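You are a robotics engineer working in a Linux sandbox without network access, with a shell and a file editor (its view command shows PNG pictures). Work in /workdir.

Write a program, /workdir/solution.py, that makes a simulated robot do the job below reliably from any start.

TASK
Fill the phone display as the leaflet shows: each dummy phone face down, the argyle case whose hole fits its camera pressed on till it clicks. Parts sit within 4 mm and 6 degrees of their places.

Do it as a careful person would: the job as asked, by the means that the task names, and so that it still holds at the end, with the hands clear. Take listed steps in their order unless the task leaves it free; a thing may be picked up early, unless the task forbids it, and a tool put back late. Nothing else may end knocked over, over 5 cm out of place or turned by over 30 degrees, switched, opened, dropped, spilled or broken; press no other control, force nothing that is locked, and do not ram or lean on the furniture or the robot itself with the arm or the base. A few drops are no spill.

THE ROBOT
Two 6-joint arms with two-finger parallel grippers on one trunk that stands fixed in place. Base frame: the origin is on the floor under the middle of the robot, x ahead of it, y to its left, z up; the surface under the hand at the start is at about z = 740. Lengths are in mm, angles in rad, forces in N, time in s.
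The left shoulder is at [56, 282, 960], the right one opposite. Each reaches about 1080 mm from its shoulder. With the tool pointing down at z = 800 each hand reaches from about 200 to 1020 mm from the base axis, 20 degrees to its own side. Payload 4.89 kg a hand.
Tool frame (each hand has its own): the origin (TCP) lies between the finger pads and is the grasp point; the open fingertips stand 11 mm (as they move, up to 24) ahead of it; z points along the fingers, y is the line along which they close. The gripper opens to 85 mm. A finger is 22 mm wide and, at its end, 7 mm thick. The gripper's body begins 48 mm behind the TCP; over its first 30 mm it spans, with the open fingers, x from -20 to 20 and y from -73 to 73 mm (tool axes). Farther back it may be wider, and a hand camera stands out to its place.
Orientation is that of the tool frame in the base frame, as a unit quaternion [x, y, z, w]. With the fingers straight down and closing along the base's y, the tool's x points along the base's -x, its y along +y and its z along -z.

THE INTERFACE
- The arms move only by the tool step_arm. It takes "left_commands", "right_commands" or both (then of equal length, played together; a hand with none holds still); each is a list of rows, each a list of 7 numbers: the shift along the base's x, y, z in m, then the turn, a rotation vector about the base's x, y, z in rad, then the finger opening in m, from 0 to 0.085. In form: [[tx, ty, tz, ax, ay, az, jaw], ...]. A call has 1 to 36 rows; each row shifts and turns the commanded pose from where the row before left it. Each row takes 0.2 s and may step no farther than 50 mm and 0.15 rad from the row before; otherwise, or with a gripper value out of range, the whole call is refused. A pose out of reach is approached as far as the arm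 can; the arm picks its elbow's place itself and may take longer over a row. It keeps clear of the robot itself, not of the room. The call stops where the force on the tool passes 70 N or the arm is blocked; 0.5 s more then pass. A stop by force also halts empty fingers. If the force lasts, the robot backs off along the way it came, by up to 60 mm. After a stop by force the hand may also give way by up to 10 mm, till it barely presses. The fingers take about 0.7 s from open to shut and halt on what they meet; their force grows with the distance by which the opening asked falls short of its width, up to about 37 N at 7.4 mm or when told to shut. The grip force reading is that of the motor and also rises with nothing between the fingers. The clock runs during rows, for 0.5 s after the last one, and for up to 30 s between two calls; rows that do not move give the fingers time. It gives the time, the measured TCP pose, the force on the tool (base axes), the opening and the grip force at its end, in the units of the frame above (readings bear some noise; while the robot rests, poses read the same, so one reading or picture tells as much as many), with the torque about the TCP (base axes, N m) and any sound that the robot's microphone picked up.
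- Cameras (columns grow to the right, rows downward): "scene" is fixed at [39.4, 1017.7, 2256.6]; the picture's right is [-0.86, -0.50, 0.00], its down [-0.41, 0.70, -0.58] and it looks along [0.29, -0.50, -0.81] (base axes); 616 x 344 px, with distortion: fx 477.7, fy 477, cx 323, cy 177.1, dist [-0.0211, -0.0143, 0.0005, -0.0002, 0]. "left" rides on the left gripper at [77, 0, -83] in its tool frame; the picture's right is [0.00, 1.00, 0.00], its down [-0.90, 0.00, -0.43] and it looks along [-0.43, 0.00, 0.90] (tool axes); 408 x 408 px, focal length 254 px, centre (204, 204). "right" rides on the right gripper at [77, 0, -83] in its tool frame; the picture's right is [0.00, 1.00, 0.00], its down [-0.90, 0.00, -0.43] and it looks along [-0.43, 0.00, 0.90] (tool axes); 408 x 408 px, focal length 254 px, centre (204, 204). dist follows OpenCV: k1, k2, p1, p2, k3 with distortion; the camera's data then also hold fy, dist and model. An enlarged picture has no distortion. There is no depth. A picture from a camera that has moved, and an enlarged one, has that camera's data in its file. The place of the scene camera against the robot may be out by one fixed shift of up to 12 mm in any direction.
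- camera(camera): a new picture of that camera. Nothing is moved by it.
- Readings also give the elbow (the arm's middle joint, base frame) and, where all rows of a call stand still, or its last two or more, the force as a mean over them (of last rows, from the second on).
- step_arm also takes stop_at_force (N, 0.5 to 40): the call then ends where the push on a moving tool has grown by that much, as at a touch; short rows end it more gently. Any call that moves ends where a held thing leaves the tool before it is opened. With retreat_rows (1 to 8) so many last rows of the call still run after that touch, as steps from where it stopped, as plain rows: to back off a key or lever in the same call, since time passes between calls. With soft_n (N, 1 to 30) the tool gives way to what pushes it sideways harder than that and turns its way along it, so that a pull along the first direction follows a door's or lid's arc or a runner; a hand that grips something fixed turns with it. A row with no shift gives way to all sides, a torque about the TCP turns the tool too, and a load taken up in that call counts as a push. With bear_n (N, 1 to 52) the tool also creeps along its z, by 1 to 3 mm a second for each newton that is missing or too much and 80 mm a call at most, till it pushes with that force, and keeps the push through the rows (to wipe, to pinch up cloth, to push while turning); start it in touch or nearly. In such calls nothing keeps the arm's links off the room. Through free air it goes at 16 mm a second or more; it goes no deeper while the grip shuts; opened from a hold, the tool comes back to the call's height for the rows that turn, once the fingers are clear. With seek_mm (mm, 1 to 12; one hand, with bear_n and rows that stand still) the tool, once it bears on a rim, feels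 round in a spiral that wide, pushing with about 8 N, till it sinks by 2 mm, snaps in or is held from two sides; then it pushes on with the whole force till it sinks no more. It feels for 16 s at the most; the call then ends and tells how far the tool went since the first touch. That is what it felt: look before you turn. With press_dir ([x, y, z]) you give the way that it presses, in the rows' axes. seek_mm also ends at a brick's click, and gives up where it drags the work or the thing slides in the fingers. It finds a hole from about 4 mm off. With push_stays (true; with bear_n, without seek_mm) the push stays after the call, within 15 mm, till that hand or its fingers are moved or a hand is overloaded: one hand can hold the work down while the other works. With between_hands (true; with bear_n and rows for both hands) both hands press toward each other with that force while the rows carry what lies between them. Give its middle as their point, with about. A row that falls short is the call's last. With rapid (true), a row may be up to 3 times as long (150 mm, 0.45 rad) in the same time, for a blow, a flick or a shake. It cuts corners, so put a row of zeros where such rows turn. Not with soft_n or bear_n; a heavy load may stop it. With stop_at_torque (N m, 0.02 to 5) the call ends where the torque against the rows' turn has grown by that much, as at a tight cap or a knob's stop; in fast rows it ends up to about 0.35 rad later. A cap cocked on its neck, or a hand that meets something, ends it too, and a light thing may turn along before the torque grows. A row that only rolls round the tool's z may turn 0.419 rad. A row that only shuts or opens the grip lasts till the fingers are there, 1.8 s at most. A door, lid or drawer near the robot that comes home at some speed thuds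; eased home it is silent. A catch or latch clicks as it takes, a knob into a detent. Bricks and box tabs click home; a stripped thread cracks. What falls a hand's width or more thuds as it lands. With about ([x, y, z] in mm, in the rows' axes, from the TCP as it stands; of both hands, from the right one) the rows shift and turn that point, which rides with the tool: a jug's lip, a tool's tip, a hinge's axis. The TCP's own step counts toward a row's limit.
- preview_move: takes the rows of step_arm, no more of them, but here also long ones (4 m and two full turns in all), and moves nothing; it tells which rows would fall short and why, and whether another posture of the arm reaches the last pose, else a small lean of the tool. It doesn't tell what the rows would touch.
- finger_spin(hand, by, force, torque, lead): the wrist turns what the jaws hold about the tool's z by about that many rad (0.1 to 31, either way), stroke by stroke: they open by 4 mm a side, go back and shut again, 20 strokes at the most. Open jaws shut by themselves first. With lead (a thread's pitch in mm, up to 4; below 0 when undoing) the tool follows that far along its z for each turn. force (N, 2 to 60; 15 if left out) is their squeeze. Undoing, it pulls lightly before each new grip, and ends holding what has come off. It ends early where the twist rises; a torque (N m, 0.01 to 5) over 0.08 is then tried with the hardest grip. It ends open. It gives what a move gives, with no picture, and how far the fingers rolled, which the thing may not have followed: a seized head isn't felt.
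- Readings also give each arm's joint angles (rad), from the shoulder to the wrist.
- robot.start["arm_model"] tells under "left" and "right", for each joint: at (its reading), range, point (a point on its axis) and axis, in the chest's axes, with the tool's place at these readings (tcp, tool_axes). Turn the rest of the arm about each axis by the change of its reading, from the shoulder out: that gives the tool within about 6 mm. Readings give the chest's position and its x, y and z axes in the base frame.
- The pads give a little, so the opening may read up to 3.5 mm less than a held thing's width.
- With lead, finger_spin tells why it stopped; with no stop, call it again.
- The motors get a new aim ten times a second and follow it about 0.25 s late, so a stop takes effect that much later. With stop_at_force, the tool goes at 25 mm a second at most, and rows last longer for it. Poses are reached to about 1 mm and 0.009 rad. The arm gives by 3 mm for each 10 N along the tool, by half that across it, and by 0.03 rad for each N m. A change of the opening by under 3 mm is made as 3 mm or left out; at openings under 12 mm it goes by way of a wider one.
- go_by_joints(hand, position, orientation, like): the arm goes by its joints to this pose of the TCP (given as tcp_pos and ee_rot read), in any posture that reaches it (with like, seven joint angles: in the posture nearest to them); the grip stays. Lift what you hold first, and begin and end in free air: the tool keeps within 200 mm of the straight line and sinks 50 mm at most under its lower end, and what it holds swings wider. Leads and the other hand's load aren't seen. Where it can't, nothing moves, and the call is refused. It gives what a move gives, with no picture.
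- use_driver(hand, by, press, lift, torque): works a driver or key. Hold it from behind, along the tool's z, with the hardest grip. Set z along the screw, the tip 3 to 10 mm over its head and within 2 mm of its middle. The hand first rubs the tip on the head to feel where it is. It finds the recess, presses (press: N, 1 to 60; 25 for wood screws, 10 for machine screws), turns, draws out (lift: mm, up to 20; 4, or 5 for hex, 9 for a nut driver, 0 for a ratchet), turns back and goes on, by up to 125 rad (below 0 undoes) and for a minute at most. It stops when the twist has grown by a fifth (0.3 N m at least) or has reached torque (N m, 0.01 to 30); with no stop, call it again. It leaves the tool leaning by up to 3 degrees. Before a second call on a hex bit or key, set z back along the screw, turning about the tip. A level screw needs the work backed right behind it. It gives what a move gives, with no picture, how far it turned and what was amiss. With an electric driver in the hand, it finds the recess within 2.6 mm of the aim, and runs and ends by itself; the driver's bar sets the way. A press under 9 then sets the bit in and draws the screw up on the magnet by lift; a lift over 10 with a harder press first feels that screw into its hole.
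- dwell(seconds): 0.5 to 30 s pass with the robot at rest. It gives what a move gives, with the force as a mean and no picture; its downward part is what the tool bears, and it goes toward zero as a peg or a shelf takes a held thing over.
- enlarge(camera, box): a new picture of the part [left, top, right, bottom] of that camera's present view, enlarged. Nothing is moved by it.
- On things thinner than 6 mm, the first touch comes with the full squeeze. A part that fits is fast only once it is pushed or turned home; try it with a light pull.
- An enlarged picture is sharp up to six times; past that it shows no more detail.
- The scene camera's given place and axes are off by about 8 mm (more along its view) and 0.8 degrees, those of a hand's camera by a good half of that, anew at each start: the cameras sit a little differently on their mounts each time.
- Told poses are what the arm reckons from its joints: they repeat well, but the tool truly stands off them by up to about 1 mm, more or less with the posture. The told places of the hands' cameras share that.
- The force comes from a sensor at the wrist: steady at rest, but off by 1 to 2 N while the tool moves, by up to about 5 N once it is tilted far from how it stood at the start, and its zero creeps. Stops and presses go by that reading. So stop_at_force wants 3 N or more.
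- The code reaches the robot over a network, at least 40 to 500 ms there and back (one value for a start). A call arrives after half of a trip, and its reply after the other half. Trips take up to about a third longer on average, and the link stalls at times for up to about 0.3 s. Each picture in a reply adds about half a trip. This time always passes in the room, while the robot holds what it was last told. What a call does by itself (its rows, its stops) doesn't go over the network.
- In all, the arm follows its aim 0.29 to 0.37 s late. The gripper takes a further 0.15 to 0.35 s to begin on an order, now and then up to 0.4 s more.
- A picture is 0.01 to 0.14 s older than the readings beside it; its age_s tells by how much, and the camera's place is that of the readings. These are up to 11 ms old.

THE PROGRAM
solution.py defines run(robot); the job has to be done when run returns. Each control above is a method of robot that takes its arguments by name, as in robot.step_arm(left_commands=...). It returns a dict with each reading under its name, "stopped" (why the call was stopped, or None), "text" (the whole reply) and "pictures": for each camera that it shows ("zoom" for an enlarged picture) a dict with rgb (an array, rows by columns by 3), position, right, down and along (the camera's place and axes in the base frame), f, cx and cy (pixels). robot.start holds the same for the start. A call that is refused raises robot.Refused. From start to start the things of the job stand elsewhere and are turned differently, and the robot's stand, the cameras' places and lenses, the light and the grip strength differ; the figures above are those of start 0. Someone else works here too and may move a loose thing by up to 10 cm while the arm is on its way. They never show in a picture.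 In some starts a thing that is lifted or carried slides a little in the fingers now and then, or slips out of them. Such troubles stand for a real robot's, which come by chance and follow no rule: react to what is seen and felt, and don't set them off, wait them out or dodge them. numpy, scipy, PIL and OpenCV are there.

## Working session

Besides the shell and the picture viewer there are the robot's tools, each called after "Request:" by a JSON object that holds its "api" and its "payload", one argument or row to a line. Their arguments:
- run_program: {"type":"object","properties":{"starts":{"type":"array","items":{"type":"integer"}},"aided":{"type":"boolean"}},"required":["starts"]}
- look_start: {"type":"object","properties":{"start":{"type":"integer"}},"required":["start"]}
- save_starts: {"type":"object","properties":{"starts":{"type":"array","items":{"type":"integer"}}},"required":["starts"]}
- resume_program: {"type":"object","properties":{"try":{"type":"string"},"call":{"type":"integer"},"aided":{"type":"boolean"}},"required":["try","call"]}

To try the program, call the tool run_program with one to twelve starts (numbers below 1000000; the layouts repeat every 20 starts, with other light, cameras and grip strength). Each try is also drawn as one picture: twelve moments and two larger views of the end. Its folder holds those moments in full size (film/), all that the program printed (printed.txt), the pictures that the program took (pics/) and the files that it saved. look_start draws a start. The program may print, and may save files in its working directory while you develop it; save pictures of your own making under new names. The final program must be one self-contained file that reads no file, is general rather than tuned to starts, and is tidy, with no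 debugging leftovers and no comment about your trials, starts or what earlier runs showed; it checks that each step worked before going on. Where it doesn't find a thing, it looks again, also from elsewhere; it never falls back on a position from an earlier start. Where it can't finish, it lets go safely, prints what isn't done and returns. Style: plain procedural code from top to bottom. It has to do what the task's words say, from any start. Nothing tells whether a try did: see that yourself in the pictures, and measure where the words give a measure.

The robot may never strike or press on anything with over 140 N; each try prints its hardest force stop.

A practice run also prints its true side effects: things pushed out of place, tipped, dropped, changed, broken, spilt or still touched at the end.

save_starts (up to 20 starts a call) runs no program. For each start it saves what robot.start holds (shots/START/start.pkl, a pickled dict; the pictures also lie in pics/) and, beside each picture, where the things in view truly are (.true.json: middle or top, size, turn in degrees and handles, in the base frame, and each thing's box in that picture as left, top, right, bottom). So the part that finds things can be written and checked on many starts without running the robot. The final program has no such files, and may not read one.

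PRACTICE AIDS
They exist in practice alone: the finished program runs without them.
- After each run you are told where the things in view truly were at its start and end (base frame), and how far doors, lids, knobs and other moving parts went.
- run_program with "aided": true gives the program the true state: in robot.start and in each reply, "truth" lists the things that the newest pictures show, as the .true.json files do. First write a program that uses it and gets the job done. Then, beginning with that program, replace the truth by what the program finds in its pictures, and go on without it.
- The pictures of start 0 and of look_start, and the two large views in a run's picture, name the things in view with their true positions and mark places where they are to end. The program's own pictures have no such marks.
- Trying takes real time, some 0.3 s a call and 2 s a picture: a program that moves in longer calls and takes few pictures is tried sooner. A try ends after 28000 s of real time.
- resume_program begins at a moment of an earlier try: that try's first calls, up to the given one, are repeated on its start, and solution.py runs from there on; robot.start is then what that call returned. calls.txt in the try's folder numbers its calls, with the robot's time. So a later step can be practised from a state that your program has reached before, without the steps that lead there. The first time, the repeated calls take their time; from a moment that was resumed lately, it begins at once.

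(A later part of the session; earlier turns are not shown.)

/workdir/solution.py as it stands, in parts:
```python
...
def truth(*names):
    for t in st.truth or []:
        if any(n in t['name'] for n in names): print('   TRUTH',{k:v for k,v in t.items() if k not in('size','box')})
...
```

```bash
mkdir -p /workdir/src; cd /workdir/src; cat > 1_head.py <<'E'
"""Fill the argyle case display: seat five dummy phones, then click a case onto each.

Poses are 4 x 4 matrices in the base frame, lengths in mm, angles in degrees.
A part's frame lies in the middle of its underside, x toward its camera end.
The display's frame lies in the middle of its plate, x away from the argyle band.
"""
import itertools

import cv2
import numpy as np
from scipy.optimize import least_squares
from scipy.spatial.transform import Rotation

# The leaflet: phones in their pockets from left to right, then their cases in the same order.
PHONES = ["white phone", "gold phone", "black phone", "green phone", "red phone"]
CASES = ["grey case", "blue case", "pink case", "purple case", "clear case"]
# Each pair's camera: middle, and half the straight length, along and across the part.
MARKS = [(43, 0, 0, 0), (43, 14, 0, 0), (31, 0, 0, 7.5), (32, -14, 7.5, 0), (43, -14, 0, 0)]
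COLOURS = {
    "white phone": (185, 175, 172), "gold phone": (180, 135, 60), "black phone": (52, 48, 50),
    "green phone": (60, 120, 75), "red phone": (165, 48, 45), "grey case": (58, 54, 58),
    "blue case": (15, 15, 95), "pink case": (170, 70, 100), "purple case": (88, 62, 128),
    "clear case": (112, 113, 114)}
MAT_COLOUR = (100, 112, 122)
# Half length, half width, corner radius, and the side's profile as (inset, height).
PHONE_SHAPE = (55.0, 27.0, 8.0, [(2.5, 0), (0.7, 0.7), (0, 2.5), (0, 9.0), (0.9, 11.1), (3, 12)])
CASE_SHAPE = (57.0, 29.0, 10.0, [(0, 0), (0, 9.5), (0.9, 11.9), (3.2, 12.8)])

TABLE_Z = 740.0
MAT_THICKNESS, PLATE_THICKNESS = 8.0, 9.0
PLATE_HALF = (75.5, 220.0)
POCKET_X, POCKET_PITCH = 7.0, 85.0
MAT_X, MAT_HALF = -78.0, (165.0, 440.0)

HANDS = ("left", "right")
SIDE = {"left": 1, "right": -1}
CAMERA_IN_TOOL = np.array([77.0, 0.0, -83.0])
CAMERA_LEAN = 25.5
OPEN = 85.0


class Trouble(Exception):
    """A step did not work out."""


# ---------------------------------------------------------------- geometry

def shift(x=0.0, y=0.0, z=0.0):
    pose = np.eye(4)
    pose[:3, 3] = x, y, z
    return pose


def turn(axis, degrees):
    pose = np.eye(4)
    pose[:3, :3] = Rotation.from_euler(axis, degrees, degrees=True).as_matrix()
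    return pose


def nudge(step):
    """The pose for a shift (mm) and a rotation vector (degrees), given as six numbers."""
    pose = shift(*step[:3])
    pose[:3, :3] = Rotation.from_rotvec(np.radians(step[3:])).as_matrix()
    return pose


def inverse(pose):
    return np.linalg.inv(pose)


def apply(pose, points):
    return np.asarray(points, float) @ pose[:3, :3].T + pose[:3, 3]


def heading(pose):
    """The turn about the vertical, read from the y axis; it serves parts and tools alike."""
    return np.degrees(np.arctan2(-pose[0, 1], pose[1, 1]))


def slope(pose):
    return np.degrees(np.arccos(min(1.0, abs(pose[2, 2]))))


def wrap(degrees):
    return (degrees + 180.0) % 360.0 - 180.0


def level(x, y, z, yaw):
    return shift(x, y, z) @ turn("z", yaw)


def distance(a, b):
    return float(np.linalg.norm(a[:3, 3] - b[:3, 3]))


DOWN = turn("y", 180)

E
cat > 2_motion.py <<'E'

# ---------------------------------------------------------------- arms

def tool(job, hand):
    pose = shift(*job["reading"][hand + "_tcp_pos"])
    pose[:3, :3] = Rotation.from_quat(job["reading"][hand + "_ee_rot"]).as_matrix()
    return pose


def opening(job, hand):
    return float(job["reading"][hand + "_gripper_width"])


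def fingertip(width):
    """How far the fingertips stand ahead of the TCP at this opening."""
    return float(np.sqrt(57.0 ** 2 - (width / 2 - 5.5) ** 2) - 32.7)


def posture(job, hand, pose):
    """The arm's bearing, its span from shoulder to wrist, and the tool's roll against the wrist."""
    wrist = pose[:3, 3] - 242.0 * pose[:3, 2] - job["shoulder"][hand]
    radius = max(np.hypot(wrist[0], wrist[1]), 135.0)
    bearing = np.arctan2(wrist[1], wrist[0]) + SIDE[hand] * np.arcsin(134.0 / radius)
    across = np.array([-np.sin(bearing), np.cos(bearing), 0.0])
    outward = np.cross(pose[:3, 2], across)
    outward /= np.linalg.norm(outward)
    joint = wrist - 100.0 * outward
    span = np.linalg.norm(joint - across * (joint @ across))
    roll = np.arctan2(-outward @ pose[:3, 1], -outward @ pose[:3, 0])
    return np.degrees(bearing), span, np.degrees(roll)


def in_reach(job, hand, *poses):
    for pose in poses:
        _, span, roll = posture(job, hand, pose)
        if not 160.0 < span < 806.0 or abs(roll) > 169.0:
            return False
    return True


def path(job, hand, start, goal, stride):
    """Poses from start to goal that swing round the shoulder and keep the wrist off its stop."""
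    centre = job["shoulder"][hand]
    ends = []
    for pose in (start, goal):
        x, y, z = pose[:3, 3] - centre
        bearing, _, roll = posture(job, hand, pose)
        yaw = bearing + roll + wrap(heading(pose) - bearing - roll)
        ends.append(np.array([np.hypot(x, y), np.arctan2(y, x), z, yaw]))
    leans = [turn("z", -end[3])[:3, :3] @ pose[:3, :3] for end, pose in zip(ends, (start, goal))]
    lean = Rotation.from_matrix(leans[1] @ leans[0].T).as_rotvec(degrees=True)
    change = ends[1] - ends[0]
    length = np.linalg.norm([change[0], change[1] * max(ends[0][0], ends[1][0]), change[2]])
    count = int(np.ceil(max(length / stride, (abs(change[3]) + np.linalg.norm(lean)) / 8.0, 1)))
    weights = np.ones(count) if count < 3 else np.r_[0.35, 0.7, np.ones(count - 2), 0.7, 0.35]
    poses = [start]
    for t in np.cumsum(weights) / weights.sum():
        radius, angle, z, yaw = ends[0] + t * change
        pose = level(*(centre + [radius * np.cos(angle), radius * np.sin(angle), z]), yaw)
        pose[:3, :3] = pose[:3, :3] @ nudge(np.r_[0, 0, 0, t * lean])[:3, :3] @ leans[0]
        poses.append(pose)
    return poses


def rows_along(poses, jaw):
    rows = []
    for a, b in zip(poses, poses[1:]):
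        spin = Rotation.from_matrix(b[:3, :3] @ a[:3, :3].T).as_rotvec()
        rows.append([float(v) for v in (*(b[:3, 3] - a[:3, 3]) / 1000, *spin, jaw / 1000)])
    return rows


def still(job, hand, count):
    return [[0.0] * 6 + [job["jaw"][hand] / 1000]] * count


def play(job, hand, rows, **options):
    """Run the rows; give the reason if they were stopped."""
    for first in range(0, len(rows), 36):
        job["reading"] = job["robot"].step_arm(**{hand + "_commands": rows[first:first + 36]}, **options)
        if job["reading"]["stopped"]:
            return job["reading"]["stopped"]
    return None


def set_jaw(job, hand, width):
    job["jaw"][hand] = float(width)
    play(job, hand, still(job, hand, 2))


def glide(job, hand, goal, stride=45.0, **options):
    rows = rows_along(path(job, hand, tool(job, hand), goal, stride), job["jaw"][hand])
    return play(job, hand, rows + still(job, hand, 1), **options)


def go(job, hand, goal, stride=45.0, within=2.0):
    """Move through free air, and correct until the tool is there."""
    for _ in range(3):
        stopped = glide(job, hand, goal, stride)
        if stopped:
            raise Trouble(f"the {hand} arm was stopped: {stopped}")
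        if distance(tool(job, hand), goal) < within:
            return
    if distance(tool(job, hand), goal) > within + 3.0:
        raise Trouble(f"the {hand} arm fell short")


def rise(job, hand, z):
    """Go straight up to this height, or as far toward it as the arm reaches."""
    for _ in range(4):
        here = tool(job, hand)
        lift = z - here[2, 3]
        while lift > 3.0 and posture(job, hand, shift(z=lift) @ here)[1] > 812.0:
            lift -= 5.0
        if lift <= 3.0:
            return
        glide(job, hand, shift(z=lift) @ here, 30.0)


def route_clear(job, hand, goals):
    """Ask the robot whether the arm can pass through these poses in turn."""
    poses = [tool(job, hand)]
    for goal in goals:
        way = path(job, hand, poses[-1], goal, 45.0)
        poses += way[:0:-max(1, len(way) // 6 + 1)][::-1]
    try:
        reply = job["robot"].preview_move(**{hand + "_commands": rows_along(poses, OPEN)})
    except job["robot"].Refused:
        return False
    return "fall short" not in reply["text"]


def park_pose(job, hand):
    return shift(400.0, 330.0 * SIDE[hand], TABLE_Z + 610.0) @ turn("y", -10) @ DOWN


def park(job, hand):
    if distance(tool(job, hand), park_pose(job, hand)) > 10.0:
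        rise(job, hand, TABLE_Z + 110.0)
        go(job, hand, park_pose(job, hand), within=5.0)


def take_turn(job, hand):
    """Make room for this arm: the other one waits high above its own side."""
    park(job, HANDS[1 - HANDS.index(hand)])


def travel(job, hand, goal):
    """Bring the empty hand to a pose above the things on the table."""
    take_turn(job, hand)
    rise(job, hand, min(goal[2, 3], TABLE_Z + 110.0))
    go(job, hand, goal)

E
cat > 3_views.py <<'E'

# ---------------------------------------------------------------- pictures

def tones(rgb):
    """Log brightness and two colour differences, which shadow and exposure hardly change."""
    r, g, b = np.moveaxis(np.log(np.asarray(rgb, np.float32) + 20.0), -1, 0)
    return np.stack([(r + g + b) / 3, 1.5 * (r - g), 1.5 * (b - (r + g) / 2)], -1)


def project(view, points):
    """Pixel coordinates (column, row) of points, with the pixels' middles at whole numbers."""
    local = apply(inverse(view["camera"]), points)
    return view["centre"] + view["f"] * local[..., :2] / np.maximum(local[..., 2:], 1.0)


def unproject(view, pixels, z):
    """Where the rays through these pixels meet the level plane at height z."""
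    flat = (np.asarray(pixels, float) - view["centre"]) / view["f"]
    rays = np.concatenate([flat, np.ones_like(flat[..., :1])], -1) @ view["camera"][:3, :3].T
    eye = view["camera"][:3, 3]
    return eye + rays * (z - eye[2]) / np.minimum(rays[..., 2:], -0.05)


def sample(view, layer, points):
    """The picture's layer at these points (rows x columns x 3), and which of them are in view."""
    pixels = project(view, points).astype(np.float32)
    values = cv2.remap(view[layer], pixels, None, cv2.INTER_LINEAR, borderMode=cv2.BORDER_REPLICATE)
    return values, cv2.remap(view["free"], pixels, None, cv2.INTER_NEAREST) > 0


def grid(pose, half_x, half_y, step):
    xs, ys = (np.arange(-round(half / step), round(half / step) + 1) * step for half in (half_x, half_y))
    return apply(pose, np.stack(np.broadcast_arrays(xs[:, None], ys[None, :], 0.0), -1))


def blot_out(view, points):
    """Mark the outline of a convex body as hiding whatever lies behind it."""
    hull = cv2.convexHull(np.clip(project(view, points), -5000, 5000).round().astype(np.int32))
    cv2.fillConvexPoly(view["free"], hull, 0)


def blot_out_gripper(view, width):
    tip, inner = fingertip(width), width / 2
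    for side in (1, -1):
        pad = [(12, inner - 0.5, inner + 8, tip + 1), (12, inner - 0.5, inner + 12, tip - 38)]
        finger = [(14, inner + 5, inner + 15, tip - 18), (15, inner - 1, inner + 28, tip - 45)]
        links = [(20, inner - 2, inner + 30, tip - 42), (21, 2, 66, -62)]
        for sections in (pad, finger, links):
            corners = [(sign * x, side * y, z) for x, near, far, z in sections
                       for y in (near, far) for sign in (1, -1)]
            blot_out(view, apply(view["tool"], corners))
    body = list(itertools.product((-20, 22), (-45, 45), (-46, -75)))
    blot_out(view, apply(view["tool"], body))


def look(job, hand):
    picture = job["robot"].camera(camera=hand)["pictures"][hand]
    told = shift(*picture["position"])
    told[:3, :3] = Rotation.from_matrix(np.array([picture[k] for k in ("right", "down", "along")]).T).as_matrix()
    rgb = np.ascontiguousarray(picture["rgb"], np.float32)
    view = {"told": told, "camera": told @ nudge(job["mount"][hand]), "tool": tool(job, hand),
            "f": float(picture["f"]), "centre": np.array([picture["cx"], picture["cy"]]) - 0.5,
            "rgb": rgb, "tones": tones(cv2.GaussianBlur(rgb, (0, 0), 0.6)),
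            "free": np.full(rgb.shape[:2], 255, np.uint8)}
    blot_out_gripper(view, opening(job, hand))
    return view


def viewpoint(job, hand, target, height, yaw=0.0, leans=(0, 10, 20, 30, 40)):
    """A pose in reach that shows the target clear of the fingers, from as nearly above as can be."""
    for lean in leans:
        pose = turn("z", yaw) @ turn("y", CAMERA_LEAN - 12 - lean) @ DOWN
        eye = target + apply(turn("z", yaw) @ turn("y", -lean), [0, 0, height])
        pose[:3, 3] = eye - pose[:3, :3] @ CAMERA_IN_TOOL
        if in_reach(job, hand, pose):
            return pose
    return None


def look_at(job, target, height, yaw=0.0, hands=None):
    """Take a picture of the target with the first of these hands that can get a steep view."""
    hands = hands or sorted(HANDS, key=lambda h: np.linalg.norm(target - job["shoulder"][h]))
    for leans, hand in itertools.product(((0, 10, 20), (-10, 30, 40, 50)), hands):
        pose = viewpoint(job, hand, target, height, yaw, leans)
        if pose is not None:
            travel(job, hand, pose)
            return look(job, hand)
    return None

E
cat > 4_display.py <<'E'

# ---------------------------------------------------------------- the display

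def pocket(index):
    return shift(POCKET_X, POCKET_PITCH * (2 - index))


def display_print(points):
    """The colours of the empty display and the mat round it, at points in the display's frame."""
    x, y = points[..., 0], points[..., 1]
    rgb = np.empty(x.shape + (3,), np.float32)
    rgb[:] = (205, 197, 192)
    band = x < -64.3
    diamond = abs(x + 69.9) / 5.6 + abs((y + 5) % 10 - 5) / 5.0 < 1
    rgb[band & ~diamond] = (115, 62, 108)
    rgb[band & diamond & ((y + 5) % 20 > 10)] = (190, 130, 45)
    dots = [(195, 190, 192), (190, 150, 75), (30, 28, 32), (60, 135, 85), (170, 40, 35)]
    for index, colour in enumerate(dots):
        radius = np.hypot(x - 1.3, y - pocket(index)[1, 3])
        rgb[radius < 10.2] = (80, 75, 75)
        rgb[radius < 9.8] = colour
    rgb[(abs(x) > PLATE_HALF[0]) | (abs(y) > PLATE_HALF[1])] = MAT_COLOUR
    return rgb


def print_patch(x, y, half_x, half_y, step):
    fine = display_print(grid(shift(x, y), half_x, half_y, step / 4))
    return np.ascontiguousarray(cv2.GaussianBlur(fine, (0, 0), 3.0)[::4, ::4])


def spot_display(view):
    """Match the whole display against a picture from afar; give the match and the pose."""
    step, z = 4.0, TABLE_Z + MAT_THICKNESS + PLATE_THICKNESS
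    model = tones(print_patch(0, 0, 88, 240, step))
    model -= model.mean((0, 1))
    best = (-1.0, None)
    for yaw in range(-45, 46, 3):
        area = level(650.0, view["tool"][1, 3] / 2, z, yaw)
        points = grid(area, 560, 720, step)
        image, seen = sample(view, "tones", points)
        image[~seen] = np.median(image[seen], 0)
        scores = cv2.matchTemplate(image, model, cv2.TM_CCOEFF_NORMED)
        _, score, _, (column, row) = cv2.minMaxLoc(np.nan_to_num(scores))
        if score > best[0]:
            best = (score, level(*points[row + len(model) // 2, column + model.shape[1] // 2], yaw))
    return best


def peak(scores):
    """The highest score and its place (row, column) to a fraction of a cell, or None at the border."""
    _, score, _, (column, row) = cv2.minMaxLoc(np.nan_to_num(scores))
    if not (0 < row < scores.shape[0] - 1 and 0 < column < scores.shape[1] - 1):
        return 0.0, None
    lines = (scores[row - 1:row + 2, column], scores[row, column - 1:column + 2])
    return score, np.array([row, column]) + [0.5 * (a - c) / min(a - 2 * b + c, -1e-6) for a, b, c in lines]


def match_print(view, display, slack):
    """Find the dots and pieces of the band near where they should be; give their places and pixels.

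    The band repeats every 20 mm, so it takes part only in a narrow search.
    """
    step = 0.5
    patches = [(1.3, pocket(index)[1, 3], 13, 13) for index in range(5)]
    if slack < 10:
        patches += [(-67.0, y, 7, 15) for y in range(-200, 201, 25)]
    places, pixels = [], []
    for x, y, half_x, half_y in patches:
        image, seen = sample(view, "rgb", grid(display @ shift(x, y), half_x + slack, half_y + slack, step))
        model = print_patch(x, y, half_x, half_y, step)
        score, cell = peak(cv2.matchTemplate(image, model, cv2.TM_CCOEFF_NORMED))
        if score < 0.7:
            continue
        row, column = cell.round().astype(int)
        if seen[row:row + model.shape[0], column:column + model.shape[1]].all():
            places.append([x, y, 0.0])
            pixels.append(project(view, apply(display, [*(cell * step - slack + [x, y]), 0.0])))
    return np.reshape(places, (-1, 3)), np.reshape(pixels, (-1, 2))


def calibrate(job, hand):
    """Learn how the hand's camera truly sits on its mount, and where the display is, from several views."""
    display = job["display"]
    target = apply(display, [-40.0, 100.0 * SIDE[hand], 0.0])
    views = []
    for yaw, height, leans in [(0, 260, (0, 10, 20)), (0, 190, (40, 30)), (75, 190, (10, 20, 30, 0)),
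                               (-75, 190, (10, 20, 30, 0)), (0, 190, (-10, 0, 10, 20))]:
        for back in (0, 40, 80):
            pose = viewpoint(job, hand, target - [back, 0, 0], height, heading(display) + yaw, leans)
            if pose is not None:
                travel(job, hand, pose)
                views.append(look(job, hand))
                break
    start = np.r_[job["mount"][hand], display[:3, 3], heading(display)]
    spread = np.r_[5, 5, 5, 0.7, 0.7, 0.7, 50, 50, 10, 10]
    best = start

    def misses(values):
        errors = [0.3 * (values - start) / spread]
        for view, (places, pixels) in zip(views, matches):
            view["camera"] = view["told"] @ nudge(values[:6])
            errors.append((project(view, apply(level(*values[6:]), places)) - pixels).ravel())
        return np.concatenate(errors)

    for slack in (30, 6, 3):
        matches = [match_print(view, level(*best[6:]), slack) for view in views]
        best = least_squares(misses, best, loss="cauchy", f_scale=max(0.4, slack / 10)).x
        errors = abs(misses(best)[len(best):])
    if sum(len(places) >= 5 for places, _ in matches) < 4 or np.median(errors) > 0.5:
        raise Trouble(f"the {hand} camera could not make out the display's print")
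    job["mount"][hand], job["display"] = best[:6], level(*best[6:])


def find_display(job):
    """Spot the display from high up, trying other angles if need be."""
    for yaw, pitch in ((0, 0), (0, 15), (30, 0), (30, -15)):
        found = []
        for hand in HANDS:
            go(job, hand, park_pose(job, hand) @ turn("z", yaw * SIDE[hand]) @ turn("y", pitch), within=5.0)
            found.append(spot_display(look(job, hand)))
        score, display = max(found, key=lambda match: match[0])
        if score > 0.5:
            job["display"] = display
            return
    raise Trouble("the display was not found")

E
cat > 9_main.py <<'E'

# ---------------------------------------------------------------- the job

def new_job(robot):
    start = robot.start
    return {"robot": robot, "reading": start, "jaw": dict.fromkeys(HANDS, OPEN),
            "shoulder": {hand: np.add(start["arm_model"][hand]["point"][0], start["chest position"]) for hand in HANDS},
            "mount": {hand: np.zeros(6) for hand in HANDS}, "display": None, "parts": {}}


def run(robot):
    job = new_job(robot)
    for hand in HANDS:
        rise(job, hand, TABLE_Z + 400.0)
        park(job, hand)
    find_display(job)
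    print('DISPLAY', job['display'][:3,3], heading(job['display']))
    for hand in HANDS:
        calibrate(job, hand)
        print('CAL', hand, job['mount'][hand].round(2), job['display'][:3,3].round(2), heading(job['display']))
        for y in (130, 400):
            look_at(job, apply(job['display'], [-140, y * SIDE[hand], 0]), 380, hands=[hand])
E
cd ..; cat > dev/tail.py <<'E'


# ======== development recorder ========
import pickle as _pk, time as _tm
class _Rec:
    def __init__(s, robot):
        s._r = robot; s.start = robot.start; s.Refused = robot.Refused
        s._f = open('log.pkl', 'wb'); _pk.dump(('start', {}, robot.start), s._f); s.truth = {}; s.n = 0
    def __getattr__(s, name):
        def call(**kw):
            try:
                r = getattr(s._r, name)(**kw)
            except s.Refused as e:
                _pk.dump((name, kw, str(e)), s._f); s._f.flush(); raise
            s.n += 1
            _pk.dump((name, kw, r), s._f); s._f.flush()
            for t in r.get('truth') or []: s.truth[t['name']] = t
            return r
        return call
_run = run
def run(robot):
    r = _Rec(robot)
    if '_hook' in globals(): _hook(r)
    t = _tm.process_time()
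    _run(r)
    print('CPU', round(_tm.process_time() - t, 1))
E
cat > build.sh <<'E'
#!/bin/bash
cd /workdir
cat src/[0-9]_*.py > dev/core.py
if [ "$1" = final ]; then cp dev/core.py solution.py; else cat dev/core.py dev/hook.py dev/tail.py > solution.py; fi
python3 -m py_compile solution.py
E
chmod +x build.sh; touch dev/hook.py; ./build.sh
```

```text
(no output)
```

Request:
{"api": "run_program", "payload": {
  "starts": [1,3],
  "aided": true
}}

```text
start 1: the program ran to its end; ended at 85 s after 39 calls; force stops 0; side effects: none; picture: runs/010_start1/film.png
truly, at the start (base frame, mm): white dummy phone middle [303.0, 247.0, 755.0], turned -87.0 degrees; gold dummy phone middle [293.0, 580.0, 752.0], turned 121.0 degrees; black dummy phone middle [303.0, 161.0, 755.0], turned -92.0 degrees; green dummy phone middle [303.0, 419.0, 755.0], turned -93.0 degrees; red dummy phone middle [282.0, 346.0, 755.0], turned -89.0 degrees; small grey argyle case middle [303.0, -103.0, 754.0], turned -87.0 degrees; small blue argyle case middle [290.0, -293.0, 754.0], turned -134.0 degrees; small pink argyle case middle [303.0, 69.0, 754.0], turned -92.0 degrees; small purple argyle case middle [303.0, -189.0, 754.0], turned -91.0 degrees; small clear argyle case middle [303.0, -17.0, 754.0], turned -88.0 degrees; leaflet middle [690.0, 115.0, 873.0], turned -90.0 degrees; phone display middle [473.0, 115.0, 755.0], turned -90.0 degrees; phone work mat middle [395.0, 115.0, 744.0], turned -90.0 degrees; blue polishing cloth middle [659.0, 624.0, 758.0], its own corners [[599.0, 697.0, 749.0], [637.0, 615.0, 741.0], [646.0, 569.0, 744.0], [712.0, 704.0, 741.0]], 26% lying open
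truly, at the end (base frame, mm): white dummy phone middle [303.0, 247.0, 755.0], turned -87.0 degrees; gold dummy phone middle [293.0, 580.0, 752.0], turned 121.0 degrees; black dummy phone middle [303.0, 161.0, 755.0], turned -92.0 degrees; green dummy phone middle [303.0, 419.0, 755.0], turned -93.0 degrees; red dummy phone middle [282.0, 346.0, 755.0], turned -89.0 degrees; small grey argyle case middle [303.0, -103.0, 754.0], turned -87.0 degrees; small blue argyle case middle [290.0, -293.0, 754.0], turned -134.0 degrees; small pink argyle case middle [303.0, 69.0, 754.0], turned -92.0 degrees; small purple argyle case middle [303.0, -189.0, 754.0], turned -91.0 degrees; small clear argyle case middle [303.0, -17.0, 754.0], turned -88.0 degrees
DISPLAY [470.  117.3 757. ] -0.0
CAL left [ 3.52 -0.27 -0.37 -0.38 -0.96  0.72] [472.61 115.48 758.23] -0.28756840287932717
CAL right [10.67 -0.47  4.82  0.23  0.13  0.45] [473.47 114.88 758.14] -0.21118687727631616
CPU 8.2

start 3: the program ran to its end; ended at 77 s after 37 calls; force stops 0; side effects: none; picture: runs/010_start3/film.png
truly, at the start (base frame, mm): white dummy phone middle [703.0, 247.0, 755.0], turned -87.0 degrees; gold dummy phone middle [748.0, 540.0, 755.0], turned -159.0 degrees; black dummy phone middle [703.0, 161.0, 755.0], turned -92.0 degrees; green dummy phone middle [703.0, 419.0, 755.0], turned -93.0 degrees; red dummy phone middle [703.0, 333.0, 755.0], turned -89.0 degrees; small grey argyle case middle [664.0, -107.0, 754.0], turned -89.0 degrees; small blue argyle case middle [693.0, -370.0, 751.0], turned 39.0 degrees; small pink argyle case middle [703.0, 69.0, 754.0], turned -92.0 degrees; small purple argyle case middle [703.0, -189.0, 754.0], turned -91.0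 degrees; small clear argyle case middle [703.0, -17.0, 754.0], turned -88.0 degrees; phone work mat middle [795.0, 115.0, 744.0], turned -90.0 degrees
truly, at the end (base frame, mm): white dummy phone middle [703.0, 247.0, 755.0], turned -87.0 degrees; gold dummy phone middle [748.0, 540.0, 755.0], turned -159.0 degrees; black dummy phone middle [703.0, 161.0, 755.0], turned -92.0 degrees; green dummy phone middle [703.0, 419.0, 755.0], turned -93.0 degrees; red dummy phone middle [703.0, 333.0, 755.0], turned -89.0 degrees; small grey argyle case middle [664.0, -107.0, 754.0], turned -89.0 degrees; small blue argyle case middle [693.0, -370.0, 751.0], turned 39.0 degrees; small pink argyle case middle [703.0, 69.0, 754.0], turned -92.0 degrees; small purple argyle case middle [703.0, -189.0, 754.0], turned -91.0 degrees; small clear argyle case middle [703.0, -17.0, 754.0], turned -88.0 degrees
DISPLAY [874.   113.25 757.  ] -0.0
CAL left [-0.97  5.11  0.77  0.66 -0.02 -0.04] [872.23 114.74 757.26] -0.18226951090930993
CAL right [-0.12 -0.03 16.22  0.17 -0.36  0.37] [873.6  115.46 757.57] -0.3634667852942508
CPU 6.8
```

```bash
cd /workdir; ls; ls src dev runs; cat build.sh; wc -l src/*.py
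```

```text
__pycache__
build.sh
dev
pics
runs
shots
solution.py
src
start0
dev:
ba.py
common.py
core.py
hook.py
kin.py
mont.py
tail.py

runs:
002_start1
003_start0
004_start9
005_start9
006_start9
007_start9
008_start9
009_start1
010_start1
010_start3

src:
1_head.py
2_motion.py
3_views.py
4_display.py
9_main.py
#!/bin/bash
cd /workdir
cat src/[0-9]_*.py > dev/core.py
if [ "$1" = final ]; then cp dev/core.py solution.py; else cat dev/core.py dev/hook.py dev/tail.py > solution.py; fi
python3 -m py_compile solution.py
   97 src/1_head.py
  153 src/2_motion.py
   89 src/3_views.py
  126 src/4_display.py
   22 src/9_main.py
  487 total
```

```bash
cd /workdir; cat src/1_head.py src/2_motion.py
```

```text
"""Fill the argyle case display: seat five dummy phones, then click a case onto each.

Poses are 4 x 4 matrices in the base frame, lengths in mm, angles in degrees.
A part's frame lies in the middle of its underside, x toward its camera end.
The display's frame lies in the middle of its plate, x away from the argyle band.
"""
import itertools

import cv2
import numpy as np
from scipy.optimize import least_squares
from scipy.spatial.transform import Rotation

# The leaflet: phones in their pockets from left to right, then their cases in the same order.
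PHONES = ["white phone", "gold phone", "black phone", "green phone", "red phone"]
CASES = ["grey case", "blue case", "pink case", "purple case", "clear case"]
# Each pair's camera: middle, and half the straight length, along and across the part.
MARKS = [(43, 0, 0, 0), (43, 14, 0, 0), (31, 0, 0, 7.5), (32, -14, 7.5, 0), (43, -14, 0, 0)]
COLOURS = {
    "white phone": (185, 175, 172), "gold phone": (180, 135, 60), "black phone": (52, 48, 50),
    "green phone": (60, 120, 75), "red phone": (165, 48, 45), "grey case": (58, 54, 58),
    "blue case": (15, 15, 95), "pink case": (170, 70, 100), "purple case": (88, 62, 128),
    "clear case": (112, 113, 114)}
MAT_COLOUR = (100, 112, 122)
# Half length, half width, corner radius, and the side's profile as (inset, height).
PHONE_SHAPE = (55.0, 27.0, 8.0, [(2.5, 0), (0.7, 0.7), (0, 2.5), (0, 9.0), (0.9, 11.1), (3, 12)])
CASE_SHAPE = (57.0, 29.0, 10.0, [(0, 0), (0, 9.5), (0.9, 11.9), (3.2, 12.8)])

TABLE_Z = 740.0
MAT_THICKNESS, PLATE_THICKNESS = 8.0, 9.0
PLATE_HALF = (75.5, 220.0)
POCKET_X, POCKET_PITCH = 7.0, 85.0
MAT_X, MAT_HALF = -78.0, (165.0, 440.0)

HANDS = ("left", "right")
SIDE = {"left": 1, "right": -1}
CAMERA_IN_TOOL = np.array([77.0, 0.0, -83.0])
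CAMERA_LEAN = 25.5
OPEN = 85.0


class Trouble(Exception):
    """A step did not work out."""


# ---------------------------------------------------------------- geometry

def shift(x=0.0, y=0.0, z=0.0):
    pose = np.eye(4)
    pose[:3, 3] = x, y, z
    return pose


def turn(axis, degrees):
    pose = np.eye(4)
    pose[:3, :3] = Rotation.from_euler(axis, degrees, degrees=True).as_matrix()
    return pose


def nudge(step):
    """The pose for a shift (mm) and a rotation vector (degrees), given as six numbers."""
    pose = shift(*step[:3])
    pose[:3, :3] = Rotation.from_rotvec(np.radians(step[3:])).as_matrix()
    return pose


def inverse(pose):
    return np.linalg.inv(pose)


def apply(pose, points):
    return np.asarray(points, float) @ pose[:3, :3].T + pose[:3, 3]


def heading(pose):
    """The turn about the vertical, read from the y axis; it serves parts and tools alike."""
    return np.degrees(np.arctan2(-pose[0, 1], pose[1, 1]))


def slope(pose):
    return np.degrees(np.arccos(min(1.0, abs(pose[2, 2]))))


def wrap(degrees):
    return (degrees + 180.0) % 360.0 - 180.0


def level(x, y, z, yaw):
    return shift(x, y, z) @ turn("z", yaw)


def distance(a, b):
    return float(np.linalg.norm(a[:3, 3] - b[:3, 3]))


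DOWN = turn("y", 180)


# ---------------------------------------------------------------- arms

def tool(job, hand):
    pose = shift(*job["reading"][hand + "_tcp_pos"])
    pose[:3, :3] = Rotation.from_quat(job["reading"][hand + "_ee_rot"]).as_matrix()
    return pose


def opening(job, hand):
    return float(job["reading"][hand + "_gripper_width"])


def fingertip(width):
    """How far the fingertips stand ahead of the TCP at this opening."""
    return float(np.sqrt(57.0 ** 2 - (width / 2 - 5.5) ** 2) - 32.7)


def posture(job, hand, pose):
    """The arm's bearing, its span from shoulder to wrist, and the tool's roll against the wrist."""
    wrist = pose[:3, 3] - 242.0 * pose[:3, 2] - job["shoulder"][hand]
    radius = max(np.hypot(wrist[0], wrist[1]), 135.0)
    bearing = np.arctan2(wrist[1], wrist[0]) + SIDE[hand] * np.arcsin(134.0 / radius)
    across = np.array([-np.sin(bearing), np.cos(bearing), 0.0])
    outward = np.cross(pose[:3, 2], across)
    outward /= np.linalg.norm(outward)
    joint = wrist - 100.0 * outward
    span = np.linalg.norm(joint - across * (joint @ across))
    roll = np.arctan2(-outward @ pose[:3, 1], -outward @ pose[:3, 0])
    return np.degrees(bearing), span, np.degrees(roll)


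def in_reach(job, hand, *poses):
    for pose in poses:
        _, span, roll = posture(job, hand, pose)
        if not 160.0 < span < 806.0 or abs(roll) > 169.0:
            return False
    return True


def path(job, hand, start, goal, stride):
    """Poses from start to goal that swing round the shoulder and keep the wrist off its stop."""
    centre = job["shoulder"][hand]
    ends = []
    for pose in (start, goal):
        x, y, z = pose[:3, 3] - centre
        bearing, _, roll = posture(job, hand, pose)
        yaw = bearing + roll + wrap(heading(pose) - bearing - roll)
        ends.append(np.array([np.hypot(x, y), np.arctan2(y, x), z, yaw]))
    leans = [turn("z", -end[3])[:3, :3] @ pose[:3, :3] for end, pose in zip(ends, (start, goal))]
    lean = Rotation.from_matrix(leans[1] @ leans[0].T).as_rotvec(degrees=True)
    change = ends[1] - ends[0]
    length = np.linalg.norm([change[0], change[1] * max(ends[0][0], ends[1][0]), change[2]])
    count = int(np.ceil(max(length / stride, (abs(change[3]) + np.linalg.norm(lean)) / 8.0, 1)))
    weights = np.ones(count) if count < 3 else np.r_[0.35, 0.7, np.ones(count - 2), 0.7, 0.35]
    poses = [start]
    for t in np.cumsum(weights) / weights.sum():
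        radius, angle, z, yaw = ends[0] + t * change
        pose = level(*(centre + [radius * np.cos(angle), radius * np.sin(angle), z]), yaw)
        pose[:3, :3] = pose[:3, :3] @ nudge(np.r_[0, 0, 0, t * lean])[:3, :3] @ leans[0]
        poses.append(pose)
    return poses


def rows_along(poses, jaw):
    rows = []
    for a, b in zip(poses, poses[1:]):
        spin = Rotation.from_matrix(b[:3, :3] @ a[:3, :3].T).as_rotvec()
        rows.append([float(v) for v in (*(b[:3, 3] - a[:3, 3]) / 1000, *spin, jaw / 1000)])
    return rows


def still(job, hand, count):
    return [[0.0] * 6 + [job["jaw"][hand] / 1000]] * count


def play(job, hand, rows, **options):
    """Run the rows; give the reason if they were stopped."""
    for first in range(0, len(rows), 36):
        job["reading"] = job["robot"].step_arm(**{hand + "_commands": rows[first:first + 36]}, **options)
        if job["reading"]["stopped"]:
            return job["reading"]["stopped"]
    return None


def set_jaw(job, hand, width):
    job["jaw"][hand] = float(width)
    play(job, hand, still(job, hand, 2))


def glide(job, hand, goal, stride=45.0, **options):
    rows = rows_along(path(job, hand, tool(job, hand), goal, stride), job["jaw"][hand])
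    return play(job, hand, rows + still(job, hand, 1), **options)


def go(job, hand, goal, stride=45.0, within=2.0):
    """Move through free air, and correct until the tool is there."""
    for _ in range(3):
        stopped = glide(job, hand, goal, stride)
        if stopped:
            raise Trouble(f"the {hand} arm was stopped: {stopped}")
        if distance(tool(job, hand), goal) < within:
            return
    if distance(tool(job, hand), goal) > within + 3.0:
        raise Trouble(f"the {hand} arm fell short")


def rise(job, hand, z):
    """Go straight up to this height, or as far toward it as the arm reaches."""
    for _ in range(4):
        here = tool(job, hand)
        lift = z - here[2, 3]
        while lift > 3.0 and posture(job, hand, shift(z=lift) @ here)[1] > 812.0:
            lift -= 5.0
        if lift <= 3.0:
            return
        glide(job, hand, shift(z=lift) @ here, 30.0)


def route_clear(job, hand, goals):
    """Ask the robot whether the arm can pass through these poses in turn."""
    poses = [tool(job, hand)]
    for goal in goals:
        way = path(job, hand, poses[-1], goal, 45.0)
        poses += way[:0:-max(1, len(way) // 6 + 1)][::-1]
    try:
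        reply = job["robot"].preview_move(**{hand + "_commands": rows_along(poses, OPEN)})
    except job["robot"].Refused:
        return False
    return "fall short" not in reply["text"]


def park_pose(job, hand):
    return shift(400.0, 330.0 * SIDE[hand], TABLE_Z + 610.0) @ turn("y", -10) @ DOWN


def park(job, hand):
    if distance(tool(job, hand), park_pose(job, hand)) > 10.0:
        rise(job, hand, TABLE_Z + 110.0)
        go(job, hand, park_pose(job, hand), within=5.0)


def take_turn(job, hand):
    """Make room for this arm: the other one waits high above its own side."""
    park(job, HANDS[1 - HANDS.index(hand)])


def travel(job, hand, goal):
    """Bring the empty hand to a pose above the things on the table."""
    take_turn(job, hand)
    rise(job, hand, min(goal[2, 3], TABLE_Z + 110.0))
    go(job, hand, goal)
```

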